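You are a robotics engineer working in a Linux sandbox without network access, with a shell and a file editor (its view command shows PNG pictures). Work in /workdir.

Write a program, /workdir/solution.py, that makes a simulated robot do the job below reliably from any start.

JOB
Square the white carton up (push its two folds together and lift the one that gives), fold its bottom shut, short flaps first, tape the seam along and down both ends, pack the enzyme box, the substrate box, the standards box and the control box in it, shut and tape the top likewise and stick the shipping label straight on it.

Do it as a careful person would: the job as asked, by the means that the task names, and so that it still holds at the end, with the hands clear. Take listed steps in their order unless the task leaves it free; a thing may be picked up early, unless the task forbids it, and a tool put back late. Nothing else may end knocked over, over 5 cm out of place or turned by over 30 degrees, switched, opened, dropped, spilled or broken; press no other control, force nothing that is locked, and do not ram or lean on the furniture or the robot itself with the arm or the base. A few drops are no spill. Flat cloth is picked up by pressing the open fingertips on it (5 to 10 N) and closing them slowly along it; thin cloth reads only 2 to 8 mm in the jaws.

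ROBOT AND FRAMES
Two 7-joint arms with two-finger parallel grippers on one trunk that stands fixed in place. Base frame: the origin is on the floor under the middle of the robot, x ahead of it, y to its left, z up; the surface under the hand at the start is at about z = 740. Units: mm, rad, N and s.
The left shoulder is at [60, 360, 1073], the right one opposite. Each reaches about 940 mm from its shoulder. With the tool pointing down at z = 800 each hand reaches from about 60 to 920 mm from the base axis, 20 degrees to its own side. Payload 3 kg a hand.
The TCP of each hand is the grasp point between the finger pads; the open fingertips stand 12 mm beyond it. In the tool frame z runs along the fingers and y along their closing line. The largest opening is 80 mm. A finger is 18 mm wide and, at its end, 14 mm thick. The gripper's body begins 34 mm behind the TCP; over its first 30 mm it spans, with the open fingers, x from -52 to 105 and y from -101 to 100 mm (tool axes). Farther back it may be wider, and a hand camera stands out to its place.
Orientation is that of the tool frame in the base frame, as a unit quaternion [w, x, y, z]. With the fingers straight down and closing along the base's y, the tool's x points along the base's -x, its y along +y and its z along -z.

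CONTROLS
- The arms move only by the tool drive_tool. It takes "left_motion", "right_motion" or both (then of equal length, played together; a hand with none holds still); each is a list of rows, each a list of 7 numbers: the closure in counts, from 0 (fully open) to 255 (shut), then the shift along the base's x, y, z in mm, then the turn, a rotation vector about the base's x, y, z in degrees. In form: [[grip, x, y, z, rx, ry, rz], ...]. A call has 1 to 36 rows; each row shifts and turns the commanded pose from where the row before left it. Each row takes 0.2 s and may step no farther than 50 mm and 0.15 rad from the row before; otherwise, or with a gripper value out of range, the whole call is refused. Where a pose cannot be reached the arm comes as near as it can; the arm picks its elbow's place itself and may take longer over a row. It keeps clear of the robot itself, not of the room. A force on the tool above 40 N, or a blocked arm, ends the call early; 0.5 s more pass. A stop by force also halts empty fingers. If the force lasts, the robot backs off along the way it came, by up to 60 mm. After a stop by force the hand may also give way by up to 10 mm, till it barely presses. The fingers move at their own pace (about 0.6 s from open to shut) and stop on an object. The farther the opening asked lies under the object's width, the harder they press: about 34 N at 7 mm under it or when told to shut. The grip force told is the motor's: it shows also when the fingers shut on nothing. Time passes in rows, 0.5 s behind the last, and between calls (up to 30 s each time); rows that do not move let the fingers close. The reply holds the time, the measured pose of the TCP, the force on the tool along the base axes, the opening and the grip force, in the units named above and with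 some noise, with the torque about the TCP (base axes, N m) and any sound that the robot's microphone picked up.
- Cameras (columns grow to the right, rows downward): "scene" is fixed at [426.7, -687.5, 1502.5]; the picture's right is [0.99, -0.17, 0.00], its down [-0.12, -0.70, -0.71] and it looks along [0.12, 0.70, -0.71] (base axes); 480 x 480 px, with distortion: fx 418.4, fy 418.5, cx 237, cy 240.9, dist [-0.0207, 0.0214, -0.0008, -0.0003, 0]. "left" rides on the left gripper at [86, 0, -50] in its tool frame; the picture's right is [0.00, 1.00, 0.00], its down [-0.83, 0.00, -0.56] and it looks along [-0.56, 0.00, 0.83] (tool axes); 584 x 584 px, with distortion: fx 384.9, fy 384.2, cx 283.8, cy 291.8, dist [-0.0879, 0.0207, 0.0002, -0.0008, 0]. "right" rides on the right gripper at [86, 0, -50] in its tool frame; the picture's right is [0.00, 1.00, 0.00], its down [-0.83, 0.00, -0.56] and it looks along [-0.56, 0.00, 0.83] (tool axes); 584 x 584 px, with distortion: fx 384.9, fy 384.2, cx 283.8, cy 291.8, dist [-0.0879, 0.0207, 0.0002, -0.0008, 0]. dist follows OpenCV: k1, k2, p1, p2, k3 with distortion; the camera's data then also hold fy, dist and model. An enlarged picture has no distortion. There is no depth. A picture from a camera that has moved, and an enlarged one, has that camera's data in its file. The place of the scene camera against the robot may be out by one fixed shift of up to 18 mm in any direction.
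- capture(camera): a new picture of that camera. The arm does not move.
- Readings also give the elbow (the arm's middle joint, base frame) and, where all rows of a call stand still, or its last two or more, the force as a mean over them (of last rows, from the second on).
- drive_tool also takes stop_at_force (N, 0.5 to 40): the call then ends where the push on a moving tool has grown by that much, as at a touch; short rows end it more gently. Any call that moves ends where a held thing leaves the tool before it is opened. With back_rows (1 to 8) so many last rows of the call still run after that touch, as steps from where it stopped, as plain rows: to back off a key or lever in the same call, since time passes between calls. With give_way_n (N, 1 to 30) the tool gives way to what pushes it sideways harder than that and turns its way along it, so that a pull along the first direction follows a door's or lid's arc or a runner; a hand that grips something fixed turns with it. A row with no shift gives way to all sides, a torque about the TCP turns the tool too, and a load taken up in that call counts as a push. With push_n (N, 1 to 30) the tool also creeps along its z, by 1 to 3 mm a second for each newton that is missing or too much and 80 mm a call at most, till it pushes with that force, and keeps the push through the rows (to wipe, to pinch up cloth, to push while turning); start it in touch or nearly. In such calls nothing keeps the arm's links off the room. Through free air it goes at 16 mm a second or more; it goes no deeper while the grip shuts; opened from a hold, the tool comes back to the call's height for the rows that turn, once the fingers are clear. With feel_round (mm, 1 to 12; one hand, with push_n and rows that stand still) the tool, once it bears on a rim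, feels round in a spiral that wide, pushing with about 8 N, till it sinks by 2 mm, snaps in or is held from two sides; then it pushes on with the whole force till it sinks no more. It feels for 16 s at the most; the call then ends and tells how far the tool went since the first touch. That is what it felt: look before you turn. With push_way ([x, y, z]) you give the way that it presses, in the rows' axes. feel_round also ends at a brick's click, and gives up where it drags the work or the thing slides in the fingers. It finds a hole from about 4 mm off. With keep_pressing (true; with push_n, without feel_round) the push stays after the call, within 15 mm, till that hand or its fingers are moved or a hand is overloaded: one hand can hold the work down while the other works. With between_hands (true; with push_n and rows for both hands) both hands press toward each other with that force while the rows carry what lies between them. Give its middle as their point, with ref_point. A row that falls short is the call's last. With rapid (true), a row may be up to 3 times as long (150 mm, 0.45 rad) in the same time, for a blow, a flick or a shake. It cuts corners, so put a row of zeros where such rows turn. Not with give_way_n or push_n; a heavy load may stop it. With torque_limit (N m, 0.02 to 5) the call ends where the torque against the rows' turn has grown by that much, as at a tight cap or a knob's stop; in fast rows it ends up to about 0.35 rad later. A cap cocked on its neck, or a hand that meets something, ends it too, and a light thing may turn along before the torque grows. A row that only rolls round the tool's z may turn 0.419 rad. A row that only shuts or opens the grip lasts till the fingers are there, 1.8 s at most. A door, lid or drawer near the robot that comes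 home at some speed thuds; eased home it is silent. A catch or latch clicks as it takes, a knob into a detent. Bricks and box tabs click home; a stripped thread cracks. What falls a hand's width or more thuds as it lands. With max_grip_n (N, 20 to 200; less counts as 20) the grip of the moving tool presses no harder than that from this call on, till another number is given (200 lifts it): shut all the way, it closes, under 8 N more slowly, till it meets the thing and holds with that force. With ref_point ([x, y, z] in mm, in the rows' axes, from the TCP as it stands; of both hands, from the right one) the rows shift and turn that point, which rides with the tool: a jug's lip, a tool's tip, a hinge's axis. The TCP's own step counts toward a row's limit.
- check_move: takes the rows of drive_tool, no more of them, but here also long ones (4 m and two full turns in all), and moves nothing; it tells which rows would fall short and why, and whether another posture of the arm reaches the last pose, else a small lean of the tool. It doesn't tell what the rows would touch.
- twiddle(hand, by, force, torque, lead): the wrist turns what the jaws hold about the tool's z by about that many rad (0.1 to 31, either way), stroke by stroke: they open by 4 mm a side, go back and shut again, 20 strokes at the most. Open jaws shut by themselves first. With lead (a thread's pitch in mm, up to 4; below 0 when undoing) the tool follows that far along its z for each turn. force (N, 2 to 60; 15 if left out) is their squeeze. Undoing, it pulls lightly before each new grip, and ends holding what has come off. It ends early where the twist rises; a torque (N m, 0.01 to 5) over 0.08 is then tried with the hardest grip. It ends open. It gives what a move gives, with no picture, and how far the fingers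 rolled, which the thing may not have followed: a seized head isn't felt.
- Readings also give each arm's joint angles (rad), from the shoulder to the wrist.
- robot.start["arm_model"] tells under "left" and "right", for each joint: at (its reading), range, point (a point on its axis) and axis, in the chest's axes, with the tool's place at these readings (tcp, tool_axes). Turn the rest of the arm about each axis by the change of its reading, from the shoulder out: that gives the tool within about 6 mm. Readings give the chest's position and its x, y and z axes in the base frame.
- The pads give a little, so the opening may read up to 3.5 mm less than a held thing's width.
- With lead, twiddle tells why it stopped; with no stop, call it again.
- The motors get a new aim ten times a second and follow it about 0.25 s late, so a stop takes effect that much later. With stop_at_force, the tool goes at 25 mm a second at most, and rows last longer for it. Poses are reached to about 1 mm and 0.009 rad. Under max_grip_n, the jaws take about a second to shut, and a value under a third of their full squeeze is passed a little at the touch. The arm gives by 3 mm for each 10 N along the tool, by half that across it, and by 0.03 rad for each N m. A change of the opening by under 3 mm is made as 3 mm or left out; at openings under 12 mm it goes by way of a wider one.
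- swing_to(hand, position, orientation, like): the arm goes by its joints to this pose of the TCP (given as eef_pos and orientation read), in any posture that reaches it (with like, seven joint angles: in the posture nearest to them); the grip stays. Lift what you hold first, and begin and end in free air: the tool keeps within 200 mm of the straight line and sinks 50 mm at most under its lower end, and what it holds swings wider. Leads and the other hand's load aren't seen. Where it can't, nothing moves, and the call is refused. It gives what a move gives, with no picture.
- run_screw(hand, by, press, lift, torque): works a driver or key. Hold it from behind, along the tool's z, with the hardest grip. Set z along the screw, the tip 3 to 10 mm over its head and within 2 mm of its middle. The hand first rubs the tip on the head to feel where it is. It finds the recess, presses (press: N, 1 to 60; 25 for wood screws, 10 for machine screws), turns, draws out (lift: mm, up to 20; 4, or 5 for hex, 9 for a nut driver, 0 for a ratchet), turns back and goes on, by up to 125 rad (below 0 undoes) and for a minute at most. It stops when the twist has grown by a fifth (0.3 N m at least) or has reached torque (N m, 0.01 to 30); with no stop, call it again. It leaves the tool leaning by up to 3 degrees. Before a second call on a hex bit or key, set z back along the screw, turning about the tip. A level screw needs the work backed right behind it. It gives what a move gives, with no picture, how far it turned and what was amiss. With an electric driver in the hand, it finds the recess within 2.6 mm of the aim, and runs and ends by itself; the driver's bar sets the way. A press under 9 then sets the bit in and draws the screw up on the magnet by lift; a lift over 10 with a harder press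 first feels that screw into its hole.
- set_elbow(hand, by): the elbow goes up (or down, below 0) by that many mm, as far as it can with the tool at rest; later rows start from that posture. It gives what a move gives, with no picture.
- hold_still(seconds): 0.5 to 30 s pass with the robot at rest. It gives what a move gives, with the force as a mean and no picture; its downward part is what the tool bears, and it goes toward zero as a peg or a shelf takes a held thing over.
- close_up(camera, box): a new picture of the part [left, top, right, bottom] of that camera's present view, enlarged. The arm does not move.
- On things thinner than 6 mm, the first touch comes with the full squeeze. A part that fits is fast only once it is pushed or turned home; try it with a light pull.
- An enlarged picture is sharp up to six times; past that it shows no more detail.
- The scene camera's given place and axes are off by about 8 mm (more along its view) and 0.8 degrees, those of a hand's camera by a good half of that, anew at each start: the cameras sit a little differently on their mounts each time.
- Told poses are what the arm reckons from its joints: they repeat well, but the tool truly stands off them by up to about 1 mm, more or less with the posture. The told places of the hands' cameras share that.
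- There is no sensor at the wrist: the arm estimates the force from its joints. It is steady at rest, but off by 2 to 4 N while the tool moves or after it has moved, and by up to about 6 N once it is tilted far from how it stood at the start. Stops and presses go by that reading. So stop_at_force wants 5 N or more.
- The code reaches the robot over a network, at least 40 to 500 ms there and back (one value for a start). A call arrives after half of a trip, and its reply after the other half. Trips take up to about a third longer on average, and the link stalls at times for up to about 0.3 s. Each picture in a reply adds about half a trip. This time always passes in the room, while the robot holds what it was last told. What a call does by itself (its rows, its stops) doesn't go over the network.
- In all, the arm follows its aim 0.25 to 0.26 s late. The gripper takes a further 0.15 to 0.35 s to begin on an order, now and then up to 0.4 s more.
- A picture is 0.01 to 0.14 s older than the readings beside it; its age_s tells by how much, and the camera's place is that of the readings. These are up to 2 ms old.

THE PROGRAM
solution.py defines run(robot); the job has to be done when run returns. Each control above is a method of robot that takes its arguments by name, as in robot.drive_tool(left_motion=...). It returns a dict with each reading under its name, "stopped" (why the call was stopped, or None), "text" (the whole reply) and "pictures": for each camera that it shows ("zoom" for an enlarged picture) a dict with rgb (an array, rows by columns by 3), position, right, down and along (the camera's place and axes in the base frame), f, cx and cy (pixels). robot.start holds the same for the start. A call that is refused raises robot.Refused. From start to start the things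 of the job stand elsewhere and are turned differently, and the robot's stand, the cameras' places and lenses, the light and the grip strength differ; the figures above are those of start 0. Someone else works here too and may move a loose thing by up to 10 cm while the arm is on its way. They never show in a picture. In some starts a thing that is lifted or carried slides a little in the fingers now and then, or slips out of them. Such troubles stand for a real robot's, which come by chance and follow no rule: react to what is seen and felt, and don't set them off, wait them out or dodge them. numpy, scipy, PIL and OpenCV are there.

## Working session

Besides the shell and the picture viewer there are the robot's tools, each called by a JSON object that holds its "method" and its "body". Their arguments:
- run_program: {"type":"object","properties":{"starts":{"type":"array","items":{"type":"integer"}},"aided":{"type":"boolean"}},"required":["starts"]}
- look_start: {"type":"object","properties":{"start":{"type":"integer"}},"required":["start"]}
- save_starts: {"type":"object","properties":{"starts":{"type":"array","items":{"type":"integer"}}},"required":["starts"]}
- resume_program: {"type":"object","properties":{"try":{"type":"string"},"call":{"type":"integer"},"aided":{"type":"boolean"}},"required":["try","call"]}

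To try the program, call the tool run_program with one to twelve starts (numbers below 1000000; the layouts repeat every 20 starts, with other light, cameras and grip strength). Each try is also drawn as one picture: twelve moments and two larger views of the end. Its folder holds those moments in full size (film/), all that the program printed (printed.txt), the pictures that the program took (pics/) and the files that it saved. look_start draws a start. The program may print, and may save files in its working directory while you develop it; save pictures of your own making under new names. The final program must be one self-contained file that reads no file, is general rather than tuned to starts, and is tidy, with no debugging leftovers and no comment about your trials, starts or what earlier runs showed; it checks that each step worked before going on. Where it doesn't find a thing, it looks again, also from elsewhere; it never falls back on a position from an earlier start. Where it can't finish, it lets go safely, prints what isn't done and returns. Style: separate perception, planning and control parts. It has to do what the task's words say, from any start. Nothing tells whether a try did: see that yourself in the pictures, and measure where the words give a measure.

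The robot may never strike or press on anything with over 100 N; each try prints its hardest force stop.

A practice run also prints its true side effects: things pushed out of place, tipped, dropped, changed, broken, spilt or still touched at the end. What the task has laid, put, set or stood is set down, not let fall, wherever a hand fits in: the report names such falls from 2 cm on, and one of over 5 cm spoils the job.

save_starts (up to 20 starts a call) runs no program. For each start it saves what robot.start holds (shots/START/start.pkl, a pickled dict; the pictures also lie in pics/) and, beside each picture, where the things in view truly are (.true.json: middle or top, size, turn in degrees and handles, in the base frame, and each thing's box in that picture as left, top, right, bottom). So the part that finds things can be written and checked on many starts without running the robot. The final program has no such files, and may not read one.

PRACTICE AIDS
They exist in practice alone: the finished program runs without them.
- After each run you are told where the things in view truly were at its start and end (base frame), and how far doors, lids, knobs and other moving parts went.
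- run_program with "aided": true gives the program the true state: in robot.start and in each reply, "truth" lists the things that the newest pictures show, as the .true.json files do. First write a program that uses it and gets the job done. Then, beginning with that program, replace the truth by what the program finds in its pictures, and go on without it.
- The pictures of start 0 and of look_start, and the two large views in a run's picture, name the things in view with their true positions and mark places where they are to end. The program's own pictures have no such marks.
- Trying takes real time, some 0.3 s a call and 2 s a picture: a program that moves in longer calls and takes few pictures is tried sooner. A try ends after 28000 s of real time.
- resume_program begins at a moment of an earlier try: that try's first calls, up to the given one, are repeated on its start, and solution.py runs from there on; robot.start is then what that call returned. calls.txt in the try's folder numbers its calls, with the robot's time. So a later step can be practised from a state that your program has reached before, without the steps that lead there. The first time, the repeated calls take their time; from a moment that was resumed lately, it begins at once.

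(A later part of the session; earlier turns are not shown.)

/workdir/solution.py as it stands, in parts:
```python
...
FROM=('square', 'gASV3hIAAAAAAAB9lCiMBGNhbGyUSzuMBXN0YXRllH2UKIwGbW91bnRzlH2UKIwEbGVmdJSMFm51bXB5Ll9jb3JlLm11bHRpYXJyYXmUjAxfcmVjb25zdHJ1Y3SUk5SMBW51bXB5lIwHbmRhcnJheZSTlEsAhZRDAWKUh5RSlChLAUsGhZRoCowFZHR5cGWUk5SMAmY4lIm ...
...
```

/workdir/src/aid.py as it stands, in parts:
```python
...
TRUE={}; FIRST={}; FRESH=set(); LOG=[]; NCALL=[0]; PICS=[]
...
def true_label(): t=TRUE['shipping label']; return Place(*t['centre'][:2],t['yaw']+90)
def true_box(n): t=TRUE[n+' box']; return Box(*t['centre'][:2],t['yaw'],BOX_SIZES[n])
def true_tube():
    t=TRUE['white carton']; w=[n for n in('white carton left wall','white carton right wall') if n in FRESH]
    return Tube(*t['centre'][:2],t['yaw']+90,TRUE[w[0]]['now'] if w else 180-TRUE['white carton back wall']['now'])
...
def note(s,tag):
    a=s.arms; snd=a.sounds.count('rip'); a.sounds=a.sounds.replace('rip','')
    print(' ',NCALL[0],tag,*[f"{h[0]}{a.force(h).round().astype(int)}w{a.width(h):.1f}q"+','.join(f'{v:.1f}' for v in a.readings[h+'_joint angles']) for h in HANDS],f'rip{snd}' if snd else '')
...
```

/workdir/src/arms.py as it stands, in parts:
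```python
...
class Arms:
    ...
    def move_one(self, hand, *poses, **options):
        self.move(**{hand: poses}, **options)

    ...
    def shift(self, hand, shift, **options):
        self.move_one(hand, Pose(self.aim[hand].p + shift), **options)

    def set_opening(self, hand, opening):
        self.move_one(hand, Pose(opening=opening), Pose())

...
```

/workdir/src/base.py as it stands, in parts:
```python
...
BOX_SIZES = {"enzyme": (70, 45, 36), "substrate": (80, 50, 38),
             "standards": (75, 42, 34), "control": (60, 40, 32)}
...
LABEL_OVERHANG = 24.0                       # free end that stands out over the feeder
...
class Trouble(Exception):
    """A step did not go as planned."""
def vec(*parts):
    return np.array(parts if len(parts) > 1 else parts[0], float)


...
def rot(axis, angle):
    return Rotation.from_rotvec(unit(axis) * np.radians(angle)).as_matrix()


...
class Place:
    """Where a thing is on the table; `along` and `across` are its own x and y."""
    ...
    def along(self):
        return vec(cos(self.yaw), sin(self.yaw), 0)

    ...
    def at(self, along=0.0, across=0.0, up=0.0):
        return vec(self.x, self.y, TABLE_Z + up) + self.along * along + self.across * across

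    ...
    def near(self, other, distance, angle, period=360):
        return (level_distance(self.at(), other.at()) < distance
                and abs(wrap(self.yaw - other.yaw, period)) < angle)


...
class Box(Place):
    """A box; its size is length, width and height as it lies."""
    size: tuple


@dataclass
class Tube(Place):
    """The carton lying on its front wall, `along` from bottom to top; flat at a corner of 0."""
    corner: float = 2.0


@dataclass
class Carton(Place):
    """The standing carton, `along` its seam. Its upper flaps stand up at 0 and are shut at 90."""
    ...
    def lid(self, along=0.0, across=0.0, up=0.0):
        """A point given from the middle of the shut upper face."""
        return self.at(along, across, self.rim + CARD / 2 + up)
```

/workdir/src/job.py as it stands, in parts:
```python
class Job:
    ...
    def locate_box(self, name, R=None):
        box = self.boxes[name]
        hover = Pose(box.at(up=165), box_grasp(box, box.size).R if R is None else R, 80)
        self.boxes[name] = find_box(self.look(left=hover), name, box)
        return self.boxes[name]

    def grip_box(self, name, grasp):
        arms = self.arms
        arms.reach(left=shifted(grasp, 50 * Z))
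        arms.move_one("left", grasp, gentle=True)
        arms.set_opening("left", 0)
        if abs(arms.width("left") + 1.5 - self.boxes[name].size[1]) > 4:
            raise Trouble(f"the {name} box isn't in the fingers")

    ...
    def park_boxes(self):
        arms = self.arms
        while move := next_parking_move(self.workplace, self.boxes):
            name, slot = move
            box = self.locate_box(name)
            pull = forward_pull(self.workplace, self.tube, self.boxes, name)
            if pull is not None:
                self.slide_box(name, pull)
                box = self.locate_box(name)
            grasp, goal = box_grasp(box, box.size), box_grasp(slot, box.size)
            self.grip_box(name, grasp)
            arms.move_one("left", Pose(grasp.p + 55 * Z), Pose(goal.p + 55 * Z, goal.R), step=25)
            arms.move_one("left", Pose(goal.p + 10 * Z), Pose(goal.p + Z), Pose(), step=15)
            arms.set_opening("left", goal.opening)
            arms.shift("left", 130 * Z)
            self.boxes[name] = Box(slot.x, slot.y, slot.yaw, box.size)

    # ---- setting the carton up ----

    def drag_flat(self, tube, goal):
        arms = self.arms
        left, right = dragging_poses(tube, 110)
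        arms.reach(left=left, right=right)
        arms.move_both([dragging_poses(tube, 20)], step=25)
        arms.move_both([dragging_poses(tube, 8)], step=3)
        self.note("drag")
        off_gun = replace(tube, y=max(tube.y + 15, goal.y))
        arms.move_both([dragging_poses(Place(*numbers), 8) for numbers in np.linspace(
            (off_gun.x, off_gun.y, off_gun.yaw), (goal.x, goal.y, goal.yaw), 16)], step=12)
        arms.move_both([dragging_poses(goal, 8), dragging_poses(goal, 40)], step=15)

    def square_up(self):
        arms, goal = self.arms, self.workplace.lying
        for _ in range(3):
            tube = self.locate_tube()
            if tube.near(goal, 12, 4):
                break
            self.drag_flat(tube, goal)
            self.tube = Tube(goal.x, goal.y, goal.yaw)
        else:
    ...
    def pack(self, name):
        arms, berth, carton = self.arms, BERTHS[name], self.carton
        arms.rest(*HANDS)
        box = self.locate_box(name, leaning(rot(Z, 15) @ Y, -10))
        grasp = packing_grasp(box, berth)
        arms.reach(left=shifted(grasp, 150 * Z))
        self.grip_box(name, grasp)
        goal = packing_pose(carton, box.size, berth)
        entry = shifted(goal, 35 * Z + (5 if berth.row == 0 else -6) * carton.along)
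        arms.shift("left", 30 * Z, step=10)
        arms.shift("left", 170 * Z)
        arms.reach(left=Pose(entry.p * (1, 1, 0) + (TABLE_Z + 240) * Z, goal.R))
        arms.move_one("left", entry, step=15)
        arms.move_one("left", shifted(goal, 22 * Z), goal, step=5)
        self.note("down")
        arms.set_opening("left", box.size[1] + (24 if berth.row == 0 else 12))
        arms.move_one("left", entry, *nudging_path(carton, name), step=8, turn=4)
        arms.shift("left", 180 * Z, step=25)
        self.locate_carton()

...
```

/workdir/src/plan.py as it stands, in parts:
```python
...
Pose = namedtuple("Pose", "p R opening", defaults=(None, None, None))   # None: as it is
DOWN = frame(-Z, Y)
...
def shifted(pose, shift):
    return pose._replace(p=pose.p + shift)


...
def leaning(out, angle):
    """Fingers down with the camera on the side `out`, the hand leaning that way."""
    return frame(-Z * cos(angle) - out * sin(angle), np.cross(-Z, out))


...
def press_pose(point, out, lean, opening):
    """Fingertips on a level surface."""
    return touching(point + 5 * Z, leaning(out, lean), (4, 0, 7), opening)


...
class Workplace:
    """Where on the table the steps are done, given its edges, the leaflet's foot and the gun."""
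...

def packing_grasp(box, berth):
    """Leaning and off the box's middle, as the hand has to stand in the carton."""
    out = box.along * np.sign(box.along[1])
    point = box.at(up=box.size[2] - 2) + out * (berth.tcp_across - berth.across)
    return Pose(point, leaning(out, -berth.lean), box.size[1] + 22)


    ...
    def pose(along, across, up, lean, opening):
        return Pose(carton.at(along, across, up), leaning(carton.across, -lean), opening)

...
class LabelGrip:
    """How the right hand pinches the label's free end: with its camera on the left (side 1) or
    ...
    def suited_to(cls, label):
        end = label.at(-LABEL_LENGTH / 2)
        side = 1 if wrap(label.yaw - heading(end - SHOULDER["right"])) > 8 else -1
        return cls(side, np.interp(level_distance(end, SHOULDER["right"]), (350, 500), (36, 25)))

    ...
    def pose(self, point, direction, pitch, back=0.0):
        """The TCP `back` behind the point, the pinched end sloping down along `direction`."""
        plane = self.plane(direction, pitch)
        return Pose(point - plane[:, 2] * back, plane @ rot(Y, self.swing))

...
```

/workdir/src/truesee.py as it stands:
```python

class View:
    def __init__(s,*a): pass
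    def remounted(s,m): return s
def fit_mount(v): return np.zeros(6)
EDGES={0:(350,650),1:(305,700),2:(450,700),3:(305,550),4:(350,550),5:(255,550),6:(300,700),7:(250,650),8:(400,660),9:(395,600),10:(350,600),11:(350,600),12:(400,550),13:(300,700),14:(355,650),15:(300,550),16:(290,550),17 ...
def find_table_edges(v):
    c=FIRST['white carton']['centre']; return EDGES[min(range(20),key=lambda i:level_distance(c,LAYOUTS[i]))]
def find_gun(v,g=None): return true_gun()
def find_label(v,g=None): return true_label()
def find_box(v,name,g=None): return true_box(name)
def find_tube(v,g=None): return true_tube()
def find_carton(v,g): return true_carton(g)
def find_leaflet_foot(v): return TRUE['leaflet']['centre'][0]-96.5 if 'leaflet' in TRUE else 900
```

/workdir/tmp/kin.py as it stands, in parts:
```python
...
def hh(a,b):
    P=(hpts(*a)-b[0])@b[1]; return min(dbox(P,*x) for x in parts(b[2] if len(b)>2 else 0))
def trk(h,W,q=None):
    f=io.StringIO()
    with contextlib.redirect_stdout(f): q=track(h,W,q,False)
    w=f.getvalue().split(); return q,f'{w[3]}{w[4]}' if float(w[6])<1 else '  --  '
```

```bash
cd /workdir && python3 - <<'E'
import re
def sub(f,a,b,c=1):
    s=open(f).read(); assert a in s,(f,a); open(f,'w').write(s.replace(a,b,c))
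open('tmp/ed.py','w').write('''def sub(f,a,b,c=1):
    f='/workdir/'+(f if '/' in f or f=='b' else 'src/'+f+'.py'); s=open(f).read(); assert a in s,(f,a); open(f,'w').write(s.replace(a,b,c))
def redef(f,name,new):
    """replace the def/class `name` (at any indent) by new text"""
    import re
    f='/workdir/src/'+f+'.py'; L=open(f).read().split('\\n')
    i=next(k for k,l in enumerate(L) if re.match(r'\\s*(def|class) '+name+r'\\b',l)); ind=len(L[i])-len(L[i].lstrip())
    j=i+1
    while j<len(L) and (not L[j].strip() or len(L[j])-len(L[j].lstrip())>ind): j+=1
    while not L[j-1].strip(): j-=1
    L[i:j]=new.strip('\\n').split('\\n'); open(f,'w').write('\\n'.join(L))
''')
import sys; sys.path.insert(0,'tmp'); from ed import *
sub('b',"        FROM=(a","        if 'at' in a: m['call']=int(a[a.index('at')+1])\n        FROM=(a")
sub('aid',"def true_box(n): t=TRUE[n+' box']; return Box(*t['centre'][:2],t['yaw'],BOX_SIZES[n])",
"""def true_box(n):
    t=TRUE[n+' box']; L,W,H=BOX_SIZES[n]; h=t['foot_top_z'][1]-t['foot_top_z'][0]; size=min([(L,W,H),(L,H,W),(H,W,L)],key=lambda s:abs(s[2]-h))
    return Box(*t['centre'][:2],t['yaw'] if size[2]!=L else 102,size)""")
sub('plan','''def packing_grasp(box, berth):''','''def laying_down_path(box):
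    """For a box on its end: the grasp, and the way on which it comes to lie on the same spot."""
    height, width, length = box.size
    end = Pose(box.at(up=height / 2 + 7) - box.leftwards * (length / 2 - 12), leaning(box.leftwards, -32))
    grasp = Pose(box.at(up=length - 12) + 6 * box.leftwards, leaning(box.leftwards, 40), width + 22)
    return grasp, [Pose(grasp.p + 8 * Z), shifted(end, 25 * Z), end]


def packing_grasp(box, berth):''')
sub('plan','''    out = box.along * np.sign(box.along[1])
    point = box.at(up=box.size[2] - 2) + out * (berth.tcp_across - berth.across)
    return Pose(point, leaning(out, -berth.lean), box.size[1] + 22)''','''    point = box.at(up=box.size[2] - 2) + box.leftwards * (berth.tcp_across - berth.across)
    return Pose(point, leaning(box.leftwards, -berth.lean), box.size[1] + 22)''')
sub('base','''    size: tuple
''','''    size: tuple

    @property
    def on_end(self):
        return self.size[2] == max(self.size)

    @property
    def leftwards(self):
        return self.along * np.sign(self.along[1])
''')
sub('job','''            self.boxes[name] = Box(slot.x, slot.y, slot.yaw, box.size)
''','''            self.boxes[name] = Box(slot.x, slot.y, slot.yaw, box.size)

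    def lay_down(self, name):
        arms, box = self.arms, self.boxes[name]
        grasp, path = laying_down_path(box)
        self.grip_box(name, grasp)
        arms.move_one("left", *path, Pose(), step=6)
        self.note("laid down")
        arms.set_opening("left", grasp.opening)
        arms.shift("left", 130 * Z)
        self.boxes[name] = replace(box, size=BOX_SIZES[name])

    def ready_box(self, name):
        """Finds the box, and brings it back into line if it has been moved or has fallen."""
        for _ in range(4):
            box = self.locate_box(name, leaning(rot(Z, 15) @ Y, -10))
            if not any(box.near(slot, 15, 15, 180) for slot in self.workplace.slots):
                self.park_boxes()
            elif box.on_end:
                self.lay_down(name)
            else:
                return box
        raise Trouble(f"the {name} box doesn't lie ready")
''')
sub('job','''        box = self.locate_box(name, leaning(rot(Z, 15) @ Y, -10))
        grasp = packing''','''        box = self.ready_box(name)
        grasp = packing''')
sub('job','''        arms.shift("left", 30 * Z, step=10)
        arms.shift("left", 170 * Z)
''','''        off_edge = grasp.p - 70 * box.leftwards
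        arms.move_one("left", Pose(grasp.p + 6 * Z), Pose(off_edge + 20 * Z), step=12)
        arms.move_one("left", Pose(off_edge + 200 * Z), step=25)
''')
E
./b true from 065 enzyme at 280
```

```text
resume 065_start7 280
```

{"method": "resume_program", "body": {"try": "065_start7", "call": 280, "aided": true}}

```text
start 7: the program ran to its end; ended at 812 s after 41 calls; force stops 5, the hardest at 48 N; side effects: kit enzyme is still touched; picture: runs/066_start7/film.png
truly, at the start (base frame, mm): white carton middle [389.0, 288.0, 742.0], turned -55.0 degrees; enzyme box middle [615.0, 343.0, 758.0], turned 159.0 degrees; white carton inside top [352.0, 263.0, 828.0], turned -55.0 degrees; substrate box middle [471.0, 537.0, 759.0], turned -115.0 degrees; standards box middle [368.0, 502.0, 757.0], turned -23.0 degrees; control box middle [667.0, 467.0, 756.0], turned -80.0 degrees; shipping label middle [435.0, -408.0, 815.0], turned -112.0 degrees; white carton back bottom flap middle [410.0, 95.0, 752.0], turned to 0.0 degrees (shut 90.0, open 0.0); white carton back wall middle [487.0, 150.0, 752.0], turned to 178.0 degrees (shut 90.0, open 0.0); blue tape gun middle [482.0, -205.0, 769.0], turned 6.0 degrees; white carton left top flap middle [442.0, 369.0, 749.0], turned to 0.0 degrees (shut 90.0, open 0.0); white carton back top flap middle [563.0, 204.0, 752.0], turned to 0.0 degrees (shut 90.0, open 0.0); white carton left wall middle [369.0, 317.0, 749.0], turned to 2.0 degrees (shut 90.0, open 0.0); white carton front top flap middle [465.0, 342.0, 742.0], turned to 0.0 degrees (shut 90.0, open 0.0); leaflet middle [809.0, 53.0, 873.0], turned -91.0 degrees; white carton front bottom flap middle [312.0, 234.0, 742.0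], turned to 0.0 degrees (shut 90.0, open 0.0)
truly, at the end (base frame, mm): white carton middle [440.0, -83.0, 877.0], turned -81.0 degrees; enzyme box middle [442.0, 89.0, 926.0], turned -80.0 degrees; substrate box middle [464.0, 599.0, 759.0], turned -80.0 degrees; standards box middle [381.0, 598.0, 757.0], turned 100.0 degrees; control box middle [633.0, 599.0, 756.0], turned -80.0 degrees; shipping label middle [435.0, -408.0, 815.0], turned -112.0 degrees; white carton left wall middle [507.0, 52.0, 876.0], turned to 91.4 degrees (shut 90.0, open 0.0); white carton left bottom flap middle [515.0, 10.0, 923.0], turned to 90.6 degrees (shut 90.0, open 0.0); white carton left top flap middle [507.0, 52.0, 787.0], turned to 0.8 degrees (shut 90.0, open 0.0); white carton front bottom flap middle [474.0, -78.0, 953.0], turned to 53.4 degrees (shut 90.0, open 0.0); white carton back bottom flap middle [577.0, -58.0, 953.0], turned to 53.4 degrees (shut 90.0, open 0.0); white carton front top flap middle [439.0, -83.0, 783.0], turned to -1.3 degrees (shut 90.0, open 0.0); white carton back top flap middle [610.0, -53.0, 783.0], turned to 1.0 degrees (shut 90.0, open 0.0); white carton right bottom flap middle [536.0, -146.0, 922.0], turned to 91.8 degrees (shut 90.0, open 0.0); label feeder middle [459.0, -418.0, 777.0], turned -112.0 degrees; white carton right wall middle [544.0, -188.0, 877.0], turned to 91.4 degrees (shut 90.0, open 0.0)
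truly, parts that move: white carton back bottom flap turns from 90 (shut) to 0 (open) degrees: 0 at the start, -86.6 to 90.3 on the way, 53.4 at the end; white carton back wall turns from 90 (shut) to 0 (open) degrees: 178 at the start, 45 to 178 on the way, 88.6 at the end; white carton left top flap turns from 90 (shut) to 0 (open) degrees: 0 at the start, 0 to 1 on the way, 0.8 at the end; white carton back top flap turns from 90 (shut) to 0 (open) degrees: 0 at the start, -0.1 to 2.8 on the way, 1 at the end; white carton left wall turns from 90 (shut) to 0 (open) degrees: 2 at the start, 2 to 135 on the way, 91.4 at the end; white carton front top flap turns from 90 (shut) to 0 (open) degrees: 0 at the start, -1.6 to 2.3 on the way, -1.3 at the end; white carton front bottom flap turns from 90 (shut) to 0 (open) degrees: 0 at the start, -86 to 90.3 on the way, 53.4 at the end; white carton left bottom flap turns from 90 (shut) to 0 (open) degrees: 0 at the start, 0 to 151.6 on the way, 90.6 at the end
enzyme 281 721.2
  short 283 right 268 [-2.05, -0.62, 1.42, 1.85, 2.87, -0.57, 0.18]
  swing 284 left [0.3, 0.2, -0.8, 1.8, -0.0, 1.3, 0.2]
  swing 285 right [-2.1, -0.6, 1.4, 1.8, 2.9, -0.6, 0.2]
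AGAIN 292 the arm stopped: stopped in row 7 (left hand): the held thing left the tool; the commanded pose is now the measured one
TROUBLE 318 the arm stopped: stopped in row 6 (left hand): the force on the tool passed its limit at 48 N (the readings are from after the stop); the commanded pose is now the measured one
  318  l[ 0  1 -1]w44.1q0.5,0.2,0.1,2.1,-0.1,1.3,-1.1 r[0 1 0]w80.0q-0.1,-0.4,-0.0,2.4,-0.0,1.1,-0.2
```

```bash
cd /workdir; ./b true
```

```text
(no output)
```

{"method": "run_program", "body": {"starts": [12], "aided": true}}

```text
start 12: the program ran to its end; ended at 1059 s after 447 calls; force stops 0; side effects: ship label is still touched; picture: runs/067_start12/film.png
truly, at the start (base frame, mm): white carton middle [581.0, 90.0, 742.0], turned -93.0 degrees; enzyme box middle [472.0, 345.0, 758.0], turned 0.0 degrees; white carton inside top [537.0, 92.0, 828.0], turned -93.0 degrees; substrate box middle [620.0, 319.0, 759.0], turned 176.0 degrees; standards box middle [734.0, 297.0, 757.0], turned 45.0 degrees; control box middle [542.0, 499.0, 756.0], turned -172.0 degrees; white carton back top flap middle [666.0, -85.0, 752.0], turned to 0.0 degrees (shut 90.0, open 0.0); white carton back wall middle [572.0, -80.0, 752.0], turned to 178.0 degrees (shut 90.0, open 0.0); leaflet middle [885.0, -17.0, 873.0], turned -89.0 degrees; blue tape gun middle [664.0, -334.0, 769.0], turned 0.0 degrees; white carton left bottom flap middle [494.0, 130.0, 749.0], turned to 0.0 degrees (shut 90.0, open 0.0); white carton left wall middle [583.0, 125.0, 749.0], turned to 2.0 degrees (shut 90.0, open 0.0); white carton back bottom flap middle [478.0, -75.0, 752.0], turned to 0.0 degrees (shut 90.0, open 0.0); white carton front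 bottom flap middle [488.0, 95.0, 742.0], turned to 0.0 degrees (shut 90.0, open 0.0); white carton front top flap middle [675.0, 85.0, 742.0], turned to 0.0 degrees (shut 90.0, open 0.0); white carton left top flap middle [673.0, 120.0, 749.0], turned to 0.0 degrees (shut 90.0, open 0.0)
truly, at the end (base frame, mm): white carton middle [533.0, 150.0, 792.0], turned -1.0 degrees; shipping label middle [593.0, -516.0, 1033.0], turned -72.0 degrees; label feeder middle [606.0, -508.0, 777.0], turned -72.0 degrees; blue tape gun middle [664.0, -336.0, 769.0], turned -1.0 degrees; white carton front top flap middle [533.0, 106.0, 843.0], turned to 90.3 degrees (shut 90.0, open 0.0); white carton left top flap middle [457.0, 65.0, 839.0], turned to 90.0 degrees (shut 90.0, open 0.0)
truly, parts that move: white carton back top flap turns from 90 (shut) to 0 (open) degrees: 0 at the start, -86 to 90.3 on the way, 90.3 at the end; white carton back wall turns from 90 (shut) to 0 (open) degrees: 178 at the start, 45 to 178 on the way, 92.3 at the end; white carton left bottom flap turns from 90 (shut) to 0 (open) degrees: 0 at the start, 0 to 152.5 on the way, 89.7 at the end; white carton left wall turns from 90 (shut) to 0 (open) degrees: 2 at the start, 2 to 135 on the way, 87.7 at the end; white carton back bottom flap turns from 90 (shut) to 0 (open) degrees: 0 at the start, -86.4 to 90.3 on the way, 90 at the end; white carton front bottom flap turns from 90 (shut) to 0 (open) degrees: 0 at the start, -86 to 90.3 on the way, 90 at the end; white carton front top flap turns from 90 (shut) to 0 (open) degrees: 0 at the start, -86 to 90.3 on the way, 90.3 at the end; white carton left top flap turns from 90 (shut) to 0 (open) degrees: 0 at the start, -36.5 to 121.9 on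 the way, 90 at the end
old2 331 779.5
  336 short l[-5 -1 -1]w80.0q-0.1,1.0,0.8,1.5,-0.9,1.1,-0.6 r[3 1 2]w80.0q0.2,0.6,0.7,2.1,-0.7,0.8,-0.2 
  swing 343 left [-1.6, 1.0, 2.1, 2.4, -0.7, 1.4, -0.4]
  343 saw 533.5 62.5 -0.4 102.8 -44.2 -44.1 73.1 90.3
  346 rim l[ 2 -1  2]w80.0q0.8,-0.5,-0.5,2.4,-0.1,1.1,-0.9 r[-4 -4 16]w50.0q0.2,0.4,0.6,2.2,-0.4,0.6,-0.5 
  357 long l[ 2 -3 22]w70.0q2.4,-0.5,-2.0,2.6,0.5,0.2,-1.8 r[ 0  1 17]w69.8q0.4,0.4,0.3,2.3,1.3,0.4,-2.1 
  363 saw 533.5 62.5 -0.4 102.8 53.3 52.7 88.9 90.2
tape2 364 879.1
  368 saw 533.5 62.5 -0.4 102.8 53.3 52.7 88.9 90.2
  380 raised l[ 0  2 18]w45.0q0.6,0.2,-0.0,2.5,-0.6,0.2,1.2 r[-3  2 -2]w22.0q-0.7,0.8,0.3,1.8,1.3,1.9,0.6 
  383 free l[-2  2 18]w45.0q0.6,0.2,-0.0,2.5,-0.6,0.2,1.2 r[-2  1 -2]w22.0q-0.1,1.0,0.5,1.5,1.7,1.3,0.6 
  384 up l[-2  2 18]w45.0q0.6,0.2,-0.0,2.5,-0.6,0.2,1.2 r[ 4  0 -3]w22.5q-0.1,0.9,0.6,1.6,1.7,1.3,0.6 rip2
  385 edge l[-1  2 18]w45.0q0.6,0.2,-0.0,2.5,-0.6,0.2,1.2 r[-2  1 -2]w22.0q-0.1,0.8,0.6,1.6,1.7,1.3,0.6 rip1
  395 top 7 l[-1  2 18]w45.0q0.6,0.2,-0.0,2.5,-0.6,0.2,1.2 r[-1  0  6]w22.0q-0.1,0.9,0.6,1.5,1.7,1.3,0.8 
  396 top l[-1  2 18]w45.0q0.6,0.2,-0.0,2.5,-0.6,0.2,1.2 r[0 0 5]w22.0q-0.2,0.8,0.7,1.8,1.8,1.3,0.7 rip2
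  399 end l[ 0 -1  2]w42.5q0.4,-0.1,-0.3,2.8,-0.4,0.1,0.5 r[-2  1 -4]w22.0q-0.3,0.4,0.8,2.4,2.0,1.4,0.4 rip4
  406 round l[-4  2 15]w79.2q0.7,0.5,-0.2,2.0,0.1,0.7,0.4 r[-2  0 -3]w22.0q-0.0,0.4,0.7,2.7,1.9,1.3,-1.4 
  415 wall -130 l[ 1  0 14]w79.5q0.7,0.5,-0.2,2.0,0.1,0.7,0.4 r[-10  -2  -3]w22.0q-0.0,0.5,0.7,2.7,1.9,1.3,-1.4 rip1
  416 near wall l[ 3  0 13]w79.5q0.7,0.5,-0.2,2.0,0.1,0.7,0.4 r[-10   2   0]w22.0q0.0,0.6,0.7,2.6,1.8,1.3,-1.4 rip2
  heard 419 snap
  419 cut 41 l[ 2  0 13]w79.5q0.7,0.5,-0.2,2.0,0.1,0.7,0.4 r[-7 -1 -4]w22.0q-0.2,0.4,0.8,2.6,1.9,1.5,-0.6 
  426 laid l[2 1 0]w79.5q0.5,0.2,-0.3,2.2,0.1,0.7,0.1 r[-4 -4  7]w22.0q-0.1,0.7,0.1,1.9,-0.1,1.0,0.1 
  431 saw 535.7 62.9 -0.6 102.8 90.3 90.3 90.0 90.1
label 432 1031.1
  439 at label l[-1  0  1]w79.5q0.3,-0.4,-0.4,2.4,-0.2,1.1,-0.0 r[-2  1 -1]w60.0q-0.7,0.4,0.1,2.3,1.2,0.8,-0.5 
  440 pinched l[0 2 0]w79.5q0.3,-0.4,-0.4,2.4,-0.2,1.1,-0.0 r[-4  3 16]w1.8q-0.7,0.4,0.1,2.3,1.3,0.9,-0.5 
  442 peeled l[ 0 -2  0]w79.5q0.3,-0.4,-0.4,2.4,-0.2,1.1,-0.0 r[-1  2 -1]w0.2q-0.6,0.1,0.1,2.3,1.1,1.0,-0.2 
  swing 444 right [-0.6, -0.1, 0.1, 2.3, 1.0, 1.1, 0.0]
TROUBLE 443 swing_to was refused: it found no way there; nothing moved
  443  l[ 0 -2 -1]w79.5q0.3,-0.4,-0.4,2.4,-0.2,1.1,-0.0 r[0 0 0]w0.2q-0.6,-0.1,0.1,2.3,1.0,1.1,0.0
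```

```bash
cd /workdir && ./p | sed -n '/^enzyme/,/^fold2/p' | cut -c1-230; N=15 ./v 5 384; cat tmp/kin.py; cat tmp/fore.py
```

```text
enzyme 244 577.4
  257 down l[ 0 -1  0]w43.5q0.6,0.7,0.0,1.8,-0.1,1.2,-1.0 r[-1  0  0]w79.8q-0.5,-0.4,0.3,2.4,0.1,1.1,-0.3 
  265 saw 535.8 63.0 -1.9 102.8 -44.3 -44.1 -36.4 -0.5 enz[-59. -47.  25.]89/0
substrate 266 634.2
  279 down l[-1 -2 -2]w48.8q0.9,0.8,-0.3,1.7,-0.1,1.3,-1.1 r[-2 -2 -1]w79.8q-0.7,-0.4,0.5,2.4,0.2,1.1,-0.3 
  286 saw 533.0 63.5 -1.6 102.8 -44.2 -44.1 -36.3 -0.5 enz[-60. -46.  25.]89/0 sub[-67.  43.  26.]-98/0
standards 287 685.8
  swing 290 right [-1.0, -0.5, 0.7, 2.4, 0.4, 1.1, -0.5]
  301 down l[-2 -2  1]w40.5q1.2,0.8,-0.6,2.0,0.2,0.8,-1.0 r[0 0 1]w79.8q-0.1,-0.4,-0.0,2.4,-0.0,1.1,-0.2 
  swing 309 left [1.4, -0.8, -1.0, 2.4, -0.6, 1.3, -0.5]
  309 saw 533.0 63.5 -1.6 102.8 -44.2 -44.1 -36.3 -0.5 enz[-62. -46.  25.]91/0 sub[-67.  43.  26.]-98/0 sta[  5. -25.  21.]88/0
control 310 735.3
  323 down l[0 0 2]w39.5q0.9,0.7,-0.3,1.9,-0.4,1.0,-0.7 r[ 0 -1  1]w79.8q-0.3,-0.4,0.1,2.4,0.0,1.1,-0.2 
  330 saw 533.0 63.5 -1.6 102.8 -44.2 -44.1 -36.3 -0.5 enz[-62. -46.  25.]91/0 sub[-67.  43.  26.]-98/0 sta[  5. -25.  21.]88/0 con[ 6. 48. 20.]-92/0
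fold2 331 779.5
import sys,pickle; sys.path.insert(0,'/workdir/dev')
from lib0 import *
M=pickle.load(open('/workdir/shots/0/start.pkl','rb'))['arm_model']
LIM=np.array(M['left']['range'])
def rv(a,t):
    K=np.array([[0,-a[2],a[1]],[a[2],0,-a[0]],[-a[1],a[0],0]]); return np.eye(3)+np.sin(t)*K+(1-np.cos(t))*K@K
def fk(h,q):
    m=M[h]; R=np.eye(3); t=A(0,0,1073); P=[];Ax=[]
    for i in range(7):
        a=unit(m['axis'][i]); p=A(m['point'][i]); P.append(R@p+t); Ax.append(R@a); Q=rv(a,q[i]-m['at'][i]); t=t+R@(p-Q@p); R=R@Q
    return R@A(m['tcp'])+t,R@np.array(m['tool_axes']).T,np.array(P),np.array(Ax)
def margin(q): return np.minimum(q-LIM[:,0],LIM[:,1]-q)
def ik(h,p,R,q,it=30,ns=.02):
    q=np.array(q,float)
    for k in range(it):
        t,Q,P,Ax=fk(h,q); e=np.r_[(p-t)/300,Rot.from_matrix(R@Q.T).as_rotvec()]; J=np.vstack([np.cross(Ax,t-P).T/300,Ax.T])
        Ji=J.T@np.linalg.inv(J@J.T+1e-3*np.eye(6)); g=np.exp(-(q-LIM[:,0])/.25)-np.exp(-(LIM[:,1]-q)/.25)-.03*q*A(0,0,1,0,0,0,0)
        d=Ji@e+(np.eye(7)-Ji@J)@g*ns*10*(k<it-3); d*=min(1,.3/max(abs(d).max(),1e-9)); q=np.clip(q+d,*LIM.T)
    t,Q,P,Ax=fk(h,q); return q,np.linalg.norm(p-t)+100*np.linalg.norm(Rot.from_matrix(R@Q.T).as_rotvec())
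HOME={'left':A(0,-.2,0,2.4,0,.9,0),'right':A(0,-.2,0,2.4,0,.9,0)}
def track(h,W,q=None,show=True):
    q=HOME[h] if q is None else q; p0,R0,_,_=fk(h,q); worst=(9,0); emax=0
    for w in W:
        p,R=w[:2]; v=Rot.from_matrix(R@R0.T).as_rotvec(); n=int(max(np.linalg.norm(p-p0)/30,np.linalg.norm(v)/.1))+1
        for k in range(1,n+1):
            q,e=ik(h,p0+(p-p0)*k/n,Rot.from_rotvec(v*k/n).as_matrix()@R0,q,7); emax=max(emax,e); worst=min(worst,(margin(q).min(),margin(q).argmin()+1))
        p0,R0=p,R
        if show: print('  ',p,np.round(q,2).tolist(),round(e,1),'elbow',fk(h,q)[2][3])
    print(h,'worst margin %.2f j%d'%worst,'err %.1f'%emax); return q
import itertools,io,contextlib
sn=lambda a:np.sin(np.radians(a)); cs_=lambda a:np.cos(np.radians(a))
def parts(w): return [((-18,-101,-100),(18,101,-34)),((-52,-16,-80),(-28,16,-44)),((18,-13,-82),(111,13,-48)),((-42,-42,-250),(42,42,-107)),((-9,w/2,-34),(9,w/2+18,12)),((-9,-w/2-18,-34),(9,-w/2,12))]
def boxpts(lo,hi,n=8):
    P=np.array(list(itertools.product(*[np.linspace(a,b,n) for a,b in zip(lo,hi)]))); return P[((P==lo)|(P==hi)).sum(1)>=1]
def hpts(p,R,w=0,k=6): return p+np.vstack([boxpts(*b) for b in parts(w)[:k]])@R.T
def dbox(P,lo,hi):
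    d=np.maximum(A(lo)-P,P-A(hi)); return (np.linalg.norm(np.maximum(d,0),axis=1)+np.minimum(d.max(1),0)).min()
def hh(a,b):
    P=(hpts(*a)-b[0])@b[1]; return min(dbox(P,*x) for x in parts(b[2] if len(b)>2 else 0))
def trk(h,W,q=None):
    f=io.StringIO()
    with contextlib.redirect_stdout(f): q=track(h,W,q,False)
    w=f.getvalue().split(); return q,f'{w[3]}{w[4]}' if float(w[6])<1 else '  --  '
import sys; sys.path.insert(0,'/workdir/tmp')
import kin
exec(open('/workdir/src/base.py').read()+open('/workdir/src/plan.py').read())
np.set_printoptions(precision=2,suppress=True,linewidth=200)
def ikq3(h,P,q,q3):
    def f(x):
        qq=np.r_[x[:2],q3,x[2:]]; t,Q,_,_=kin.fk(h,qq); return np.r_[(P.p-t)/300,Rotation.from_matrix(P.R@Q.T).as_rotvec()]
    r=optimize.least_squares(f,np.delete(vec(q),2)); return np.r_[r.x[:2],q3,r.x[2:]],np.abs(r.fun).max()
def panel_d(Pts,o,e1,l1,e2,l2):
    d=Pts-o; a=np.clip(d@e1,-l1,l1); b=np.clip(d@e2,0,l2); return np.linalg.norm(d-np.outer(a,e1)-np.outer(b,e2),axis=1)
def link5(h,q):
    t,Q,P,Ax=kin.fk(h,q); a5,a6=Ax[4],Ax[5]; c=P[5]+a6*((P[4]-P[5])@a6); back=a5*np.sign(a5@(P[3]-c))
    return c,a6,back
def clear(c,q):
    w,a6,back=link5('left',q); S=vec([w-a6*o+back*b for o,b in((0,0),(45,0),(85,0),(85,50),(75,100))]); r=vec(50,50,50,40,35)
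    near=(panel_d(S,c.at(-HALF_LENGTH,0,99),c.across,85,Z,85.5)-r).min()
    right=(panel_d(S,c.at(0,-HALF_WIDTH,103),c.along,120,flap_axes(-c.across,-45)[0],85.5)-r).min()
    return round(near),round(right)
if __name__=='__main__':
  print(kin.LIM.T)
  for cx,cy in((520,112),(462,112),(590,60)):
    c=Carton(cx,cy,0)
    for (al,ac,up,ln) in((4,0,40,20),(-6,36,40,36),(-6,36,40,30),(6,30,34,35),(6,0,36,22)):
        P=Pose(c.at(al,ac,up),leaning(c.across,-ln)); o=[]
        for q3 in(-.5,-.25,0,.25,.5,.8):
            q,e=ikq3('left',P,(.5,.6,0,2,-.5,1,-.6),q3); o.append(clear(c,q))
        print((cx,cy),(al,ac,up,ln),o,q)
  for cx,cy,rim in((520,112,187),(462,112,103),(462,60,103),(590,60,103)):
    c=Carton(cx,cy,0,rim); print(cx,cy,rim)
    for q3 in(0,.4,.8,1.2):
        q=(0,.7,.7,1.5,1.5,.9,.9); o=[]
        for st in((142,-43,0),(45,9,-10),(-113,9,-8),(-139,9,25),(-135,-9,55),(-135,-43,68),(-135,-43,80),(-135,-43,35)):
            q,e=ikq3('right',taping_pose(c,*st),q,q3); m=kin.margin(q); o.append(f'{m.min():.2f}j{m.argmin()+1}'+('!' if e>1e-3 else ''))
        print('  ',q3,*o,q)
```

View /workdir/tmp/m1.jpg

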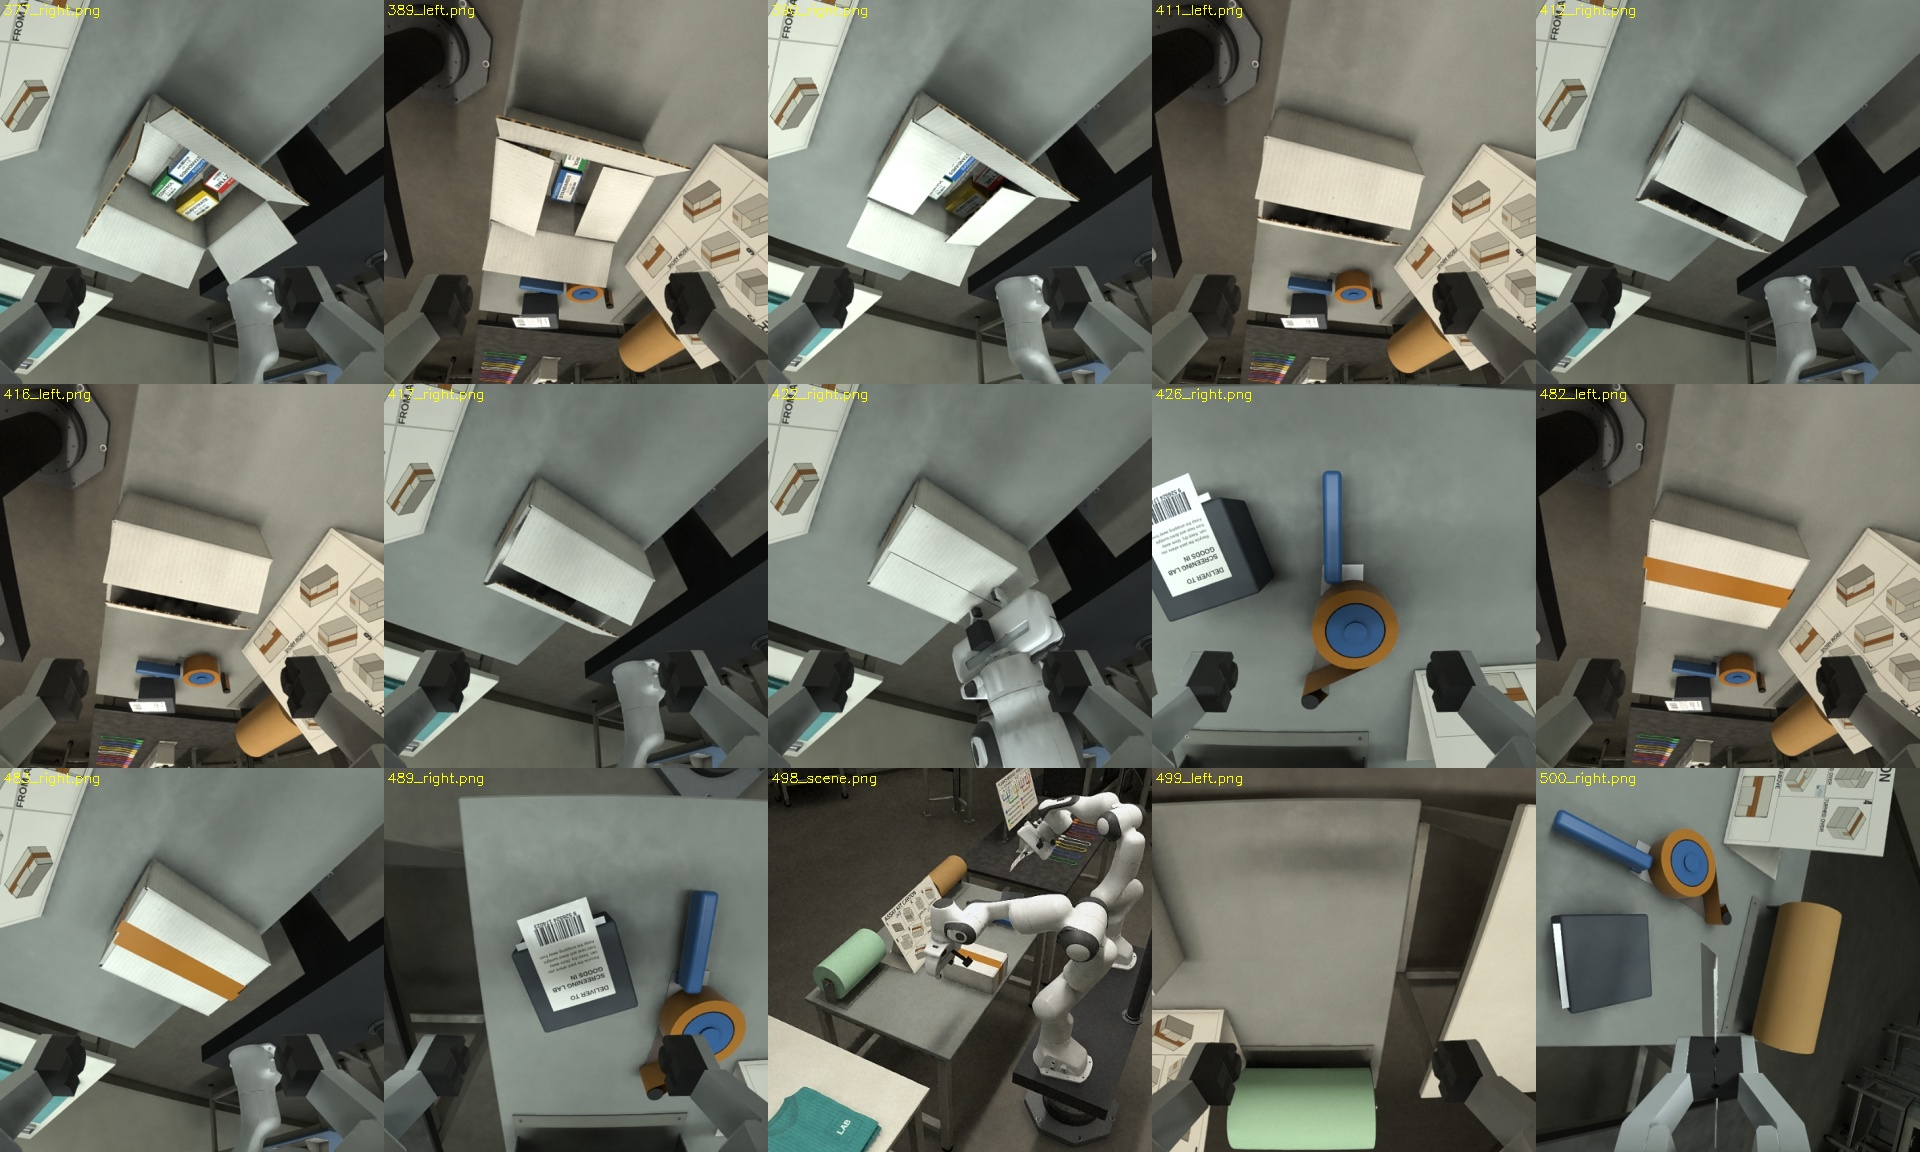

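```bash
cd /workdir && cat > tmp/lab1.py <<'E'
exec(open('/workdir/tmp/fore.py').read().split("if __name__")[0])
import json,glob
exec([l for l in open('/workdir/src/truesee.py') if l.startswith('EDGES')][0])
for i in range(20):
    T=json.load(open(glob.glob(f'/workdir/runs/03[012]_start{i}/truth.json')[0]))
    g=T['blue tape gun']; l=T['shipping label']; label=Place(*l['centre'][:2],l['yaw']+90)
    w=Workplace(*EDGES[i],T['leaflet']['centre'][0]-96.5 if 'leaflet' in T else 900,Place(*g['centre'][:2],g['yaw'])); s=w.standing; carton=Carton(s.x,s.y,0)
    out=[]
    for side in(1,-1):
        grip=LabelGrip.suited_to(label); ch=grip.side==side; grip.side=side
        pinch=grip.pose(label.at(LABEL_OVERHANG-57,0,75),label.along,48,back=25)
        held=lambda a,u,p: grip.pose(carton.lid(a,43,u),carton.along,p)
        q,m1=kin.trk('right',[Pose(vec(520,-420,1000),DOWN),shifted(pinch,100*Z),pinch,shifted(pinch,150*Z+18*label.along)])
        q2,m2=kin.trk('right',[grip.pose(vec(560,pinch.p[1],1060),label.along,90),held(20,200,90),held(-20,150,30),held(-22,84,30),held(-35,66,42)],q)
        P=held(-35,66,42); Lp=press_pose(carton.lid(47,43,0),rot(Z,50)@carton.along,28,10)
        out.append(f"{'*' if ch else ' '}{m1} {m2} {np.round(q2,1)} hh{kin.hh((P.p,P.R,16),(Lp.p,Lp.R,10)):.0f}")
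    print(i,round(s.x),round(s.y),*out)
E
python3 tmp/lab1.py
```

```text
0 520 119 *0.52j4   --   [ 1.2  0.6 -0.2  2.1  0.6 -0.6  1.8] hh26    --     --   [ 1.   0.7  0.1  1.6 -1.1  1.3  0.3] hh19
1 474 152 *0.40j4   --   [ 1.4  0.6 -0.3  2.1  0.7 -0.5  1.8] hh26  0.37j4   --   [ 1.2  0.7  0.   1.5 -0.9  1.4  0.3] hh18
2 587 179  0.12j5 0.06j7 [ 1.3  0.8 -0.4  1.7  1.  -0.3  1.5] hh26 *0.59j4   --   [ 0.9  1.7 -0.5  0.1 -0.4  2.1 -0.5] hh22
3 520 60 *0.14j4   --   [ 0.6  0.6  0.3  2.4  0.2 -0.6  1.8] hh26    --   0.07j4 [ 0.8  0.7  0.3  1.7 -1.1  1.5  0.4] hh10
4 520 60  0.59j5   --   [ 1.2  0.5 -0.2  2.3  0.5 -0.6  1.9] hh26 *0.59j4 0.80j4 [ 0.9  0.5  0.2  1.9 -1.1  1.2  0.4] hh22
5 492 60 *0.47j4   --   [ 0.8  0.5  0.2  2.4  0.3 -0.6  1.9] hh26    --   0.19j4 [ 1.2  0.6 -0.2  1.8 -0.9  1.3  0.3] hh12
6 516 166 *0.59j4   --   [ 1.5  0.7 -0.4  1.9  0.9 -0.4  1.6] hh26  0.16j5   --   [ 1.1  1.7 -0.2  0.1 -0.8  2.1 -0.6] hh22
7 462 112    --     --   [ 1.   0.6  0.   2.3  0.4 -0.6  1.9] hh26 *0.10j4 0.22j4 [ 1.1  0.7  0.1  1.6 -1.   1.5  0.3] hh10
8 537 124  0.59j4   --   [ 1.3  0.7 -0.3  2.1  0.7 -0.5  1.7] hh26 *0.57j4   --   [ 1.1  0.7 -0.   1.6 -1.   1.2  0.3] hh22
9 532 74  0.59j4   --   [ 1.2  0.6 -0.2  2.2  0.5 -0.6  1.8] hh26 *0.59j4 0.82j4 [ 0.9  0.6  0.2  1.8 -1.1  1.2  0.3] hh22
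10 520 60  0.59j4   --   [ 1.2  0.5 -0.2  2.3  0.5 -0.6  1.9] hh26 *0.56j4 0.63j4 [ 0.9  0.5  0.2  1.9 -1.1  1.2  0.4] hh22
11 520 60 *0.30j4   --   [ 0.8  0.5  0.1  2.3  0.3 -0.6  1.8] hh26  0.24j4 0.29j4 [ 0.9  0.6  0.2  1.8 -1.1  1.3  0.3] hh15
12 537 60 *0.59j4   --   [ 1.1  0.5 -0.2  2.3  0.5 -0.6  1.8] hh26    --     --   [-1.5 -1.7  0.8  0.9 -2.1 -0.6  2.1] hh22
13 520 145  0.24j4   --   [ 1.1  0.6 -0.1  2.1  0.5 -0.6  1.8] hh26 *0.25j4   --   [ 1.4  0.8 -0.4  1.4 -0.7  1.3  0.1] hh15
14 520 98  0.40j4   --   [ 1.1  0.6 -0.1  2.2  0.5 -0.6  1.8] hh26 *0.40j4 0.44j4 [ 1.   0.6  0.1  1.7 -1.1  1.3  0.3] hh19
15 520 60 *0.34j4   --   [ 0.9  0.5  0.   2.3  0.4 -0.6  1.9] hh26  0.30j4 0.34j4 [ 0.9  0.6  0.2  1.8 -1.1  1.3  0.4] hh16
16 520 60    --     --   [ 0.6  0.6  0.3  2.4  0.2 -0.6  1.8] hh26 *0.09j4 0.22j4 [ 0.9  0.6  0.2  1.7 -1.   1.4  0.3] hh10
17 537 60 *0.38j4   --   [ 0.9  0.5  0.   2.3  0.4 -0.6  1.8] hh26  0.33j4 0.37j4 [ 0.9  0.6  0.2  1.8 -1.1  1.3  0.3] hh17
18 520 114 *0.45j4   --   [ 1.   0.6 -0.   2.2  0.4 -0.6  1.8] hh26    --     --   [ 1.1  0.7  0.   1.6 -1.   1.4  0.3] hh15
19 520 114    --     --   [ 1.   0.6 -0.   2.2  0.5 -0.6  1.8] hh26 *0.50j4   --   [ 1.1  1.7 -0.1  0.1 -1.   2.2 -0.7] hh15
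```

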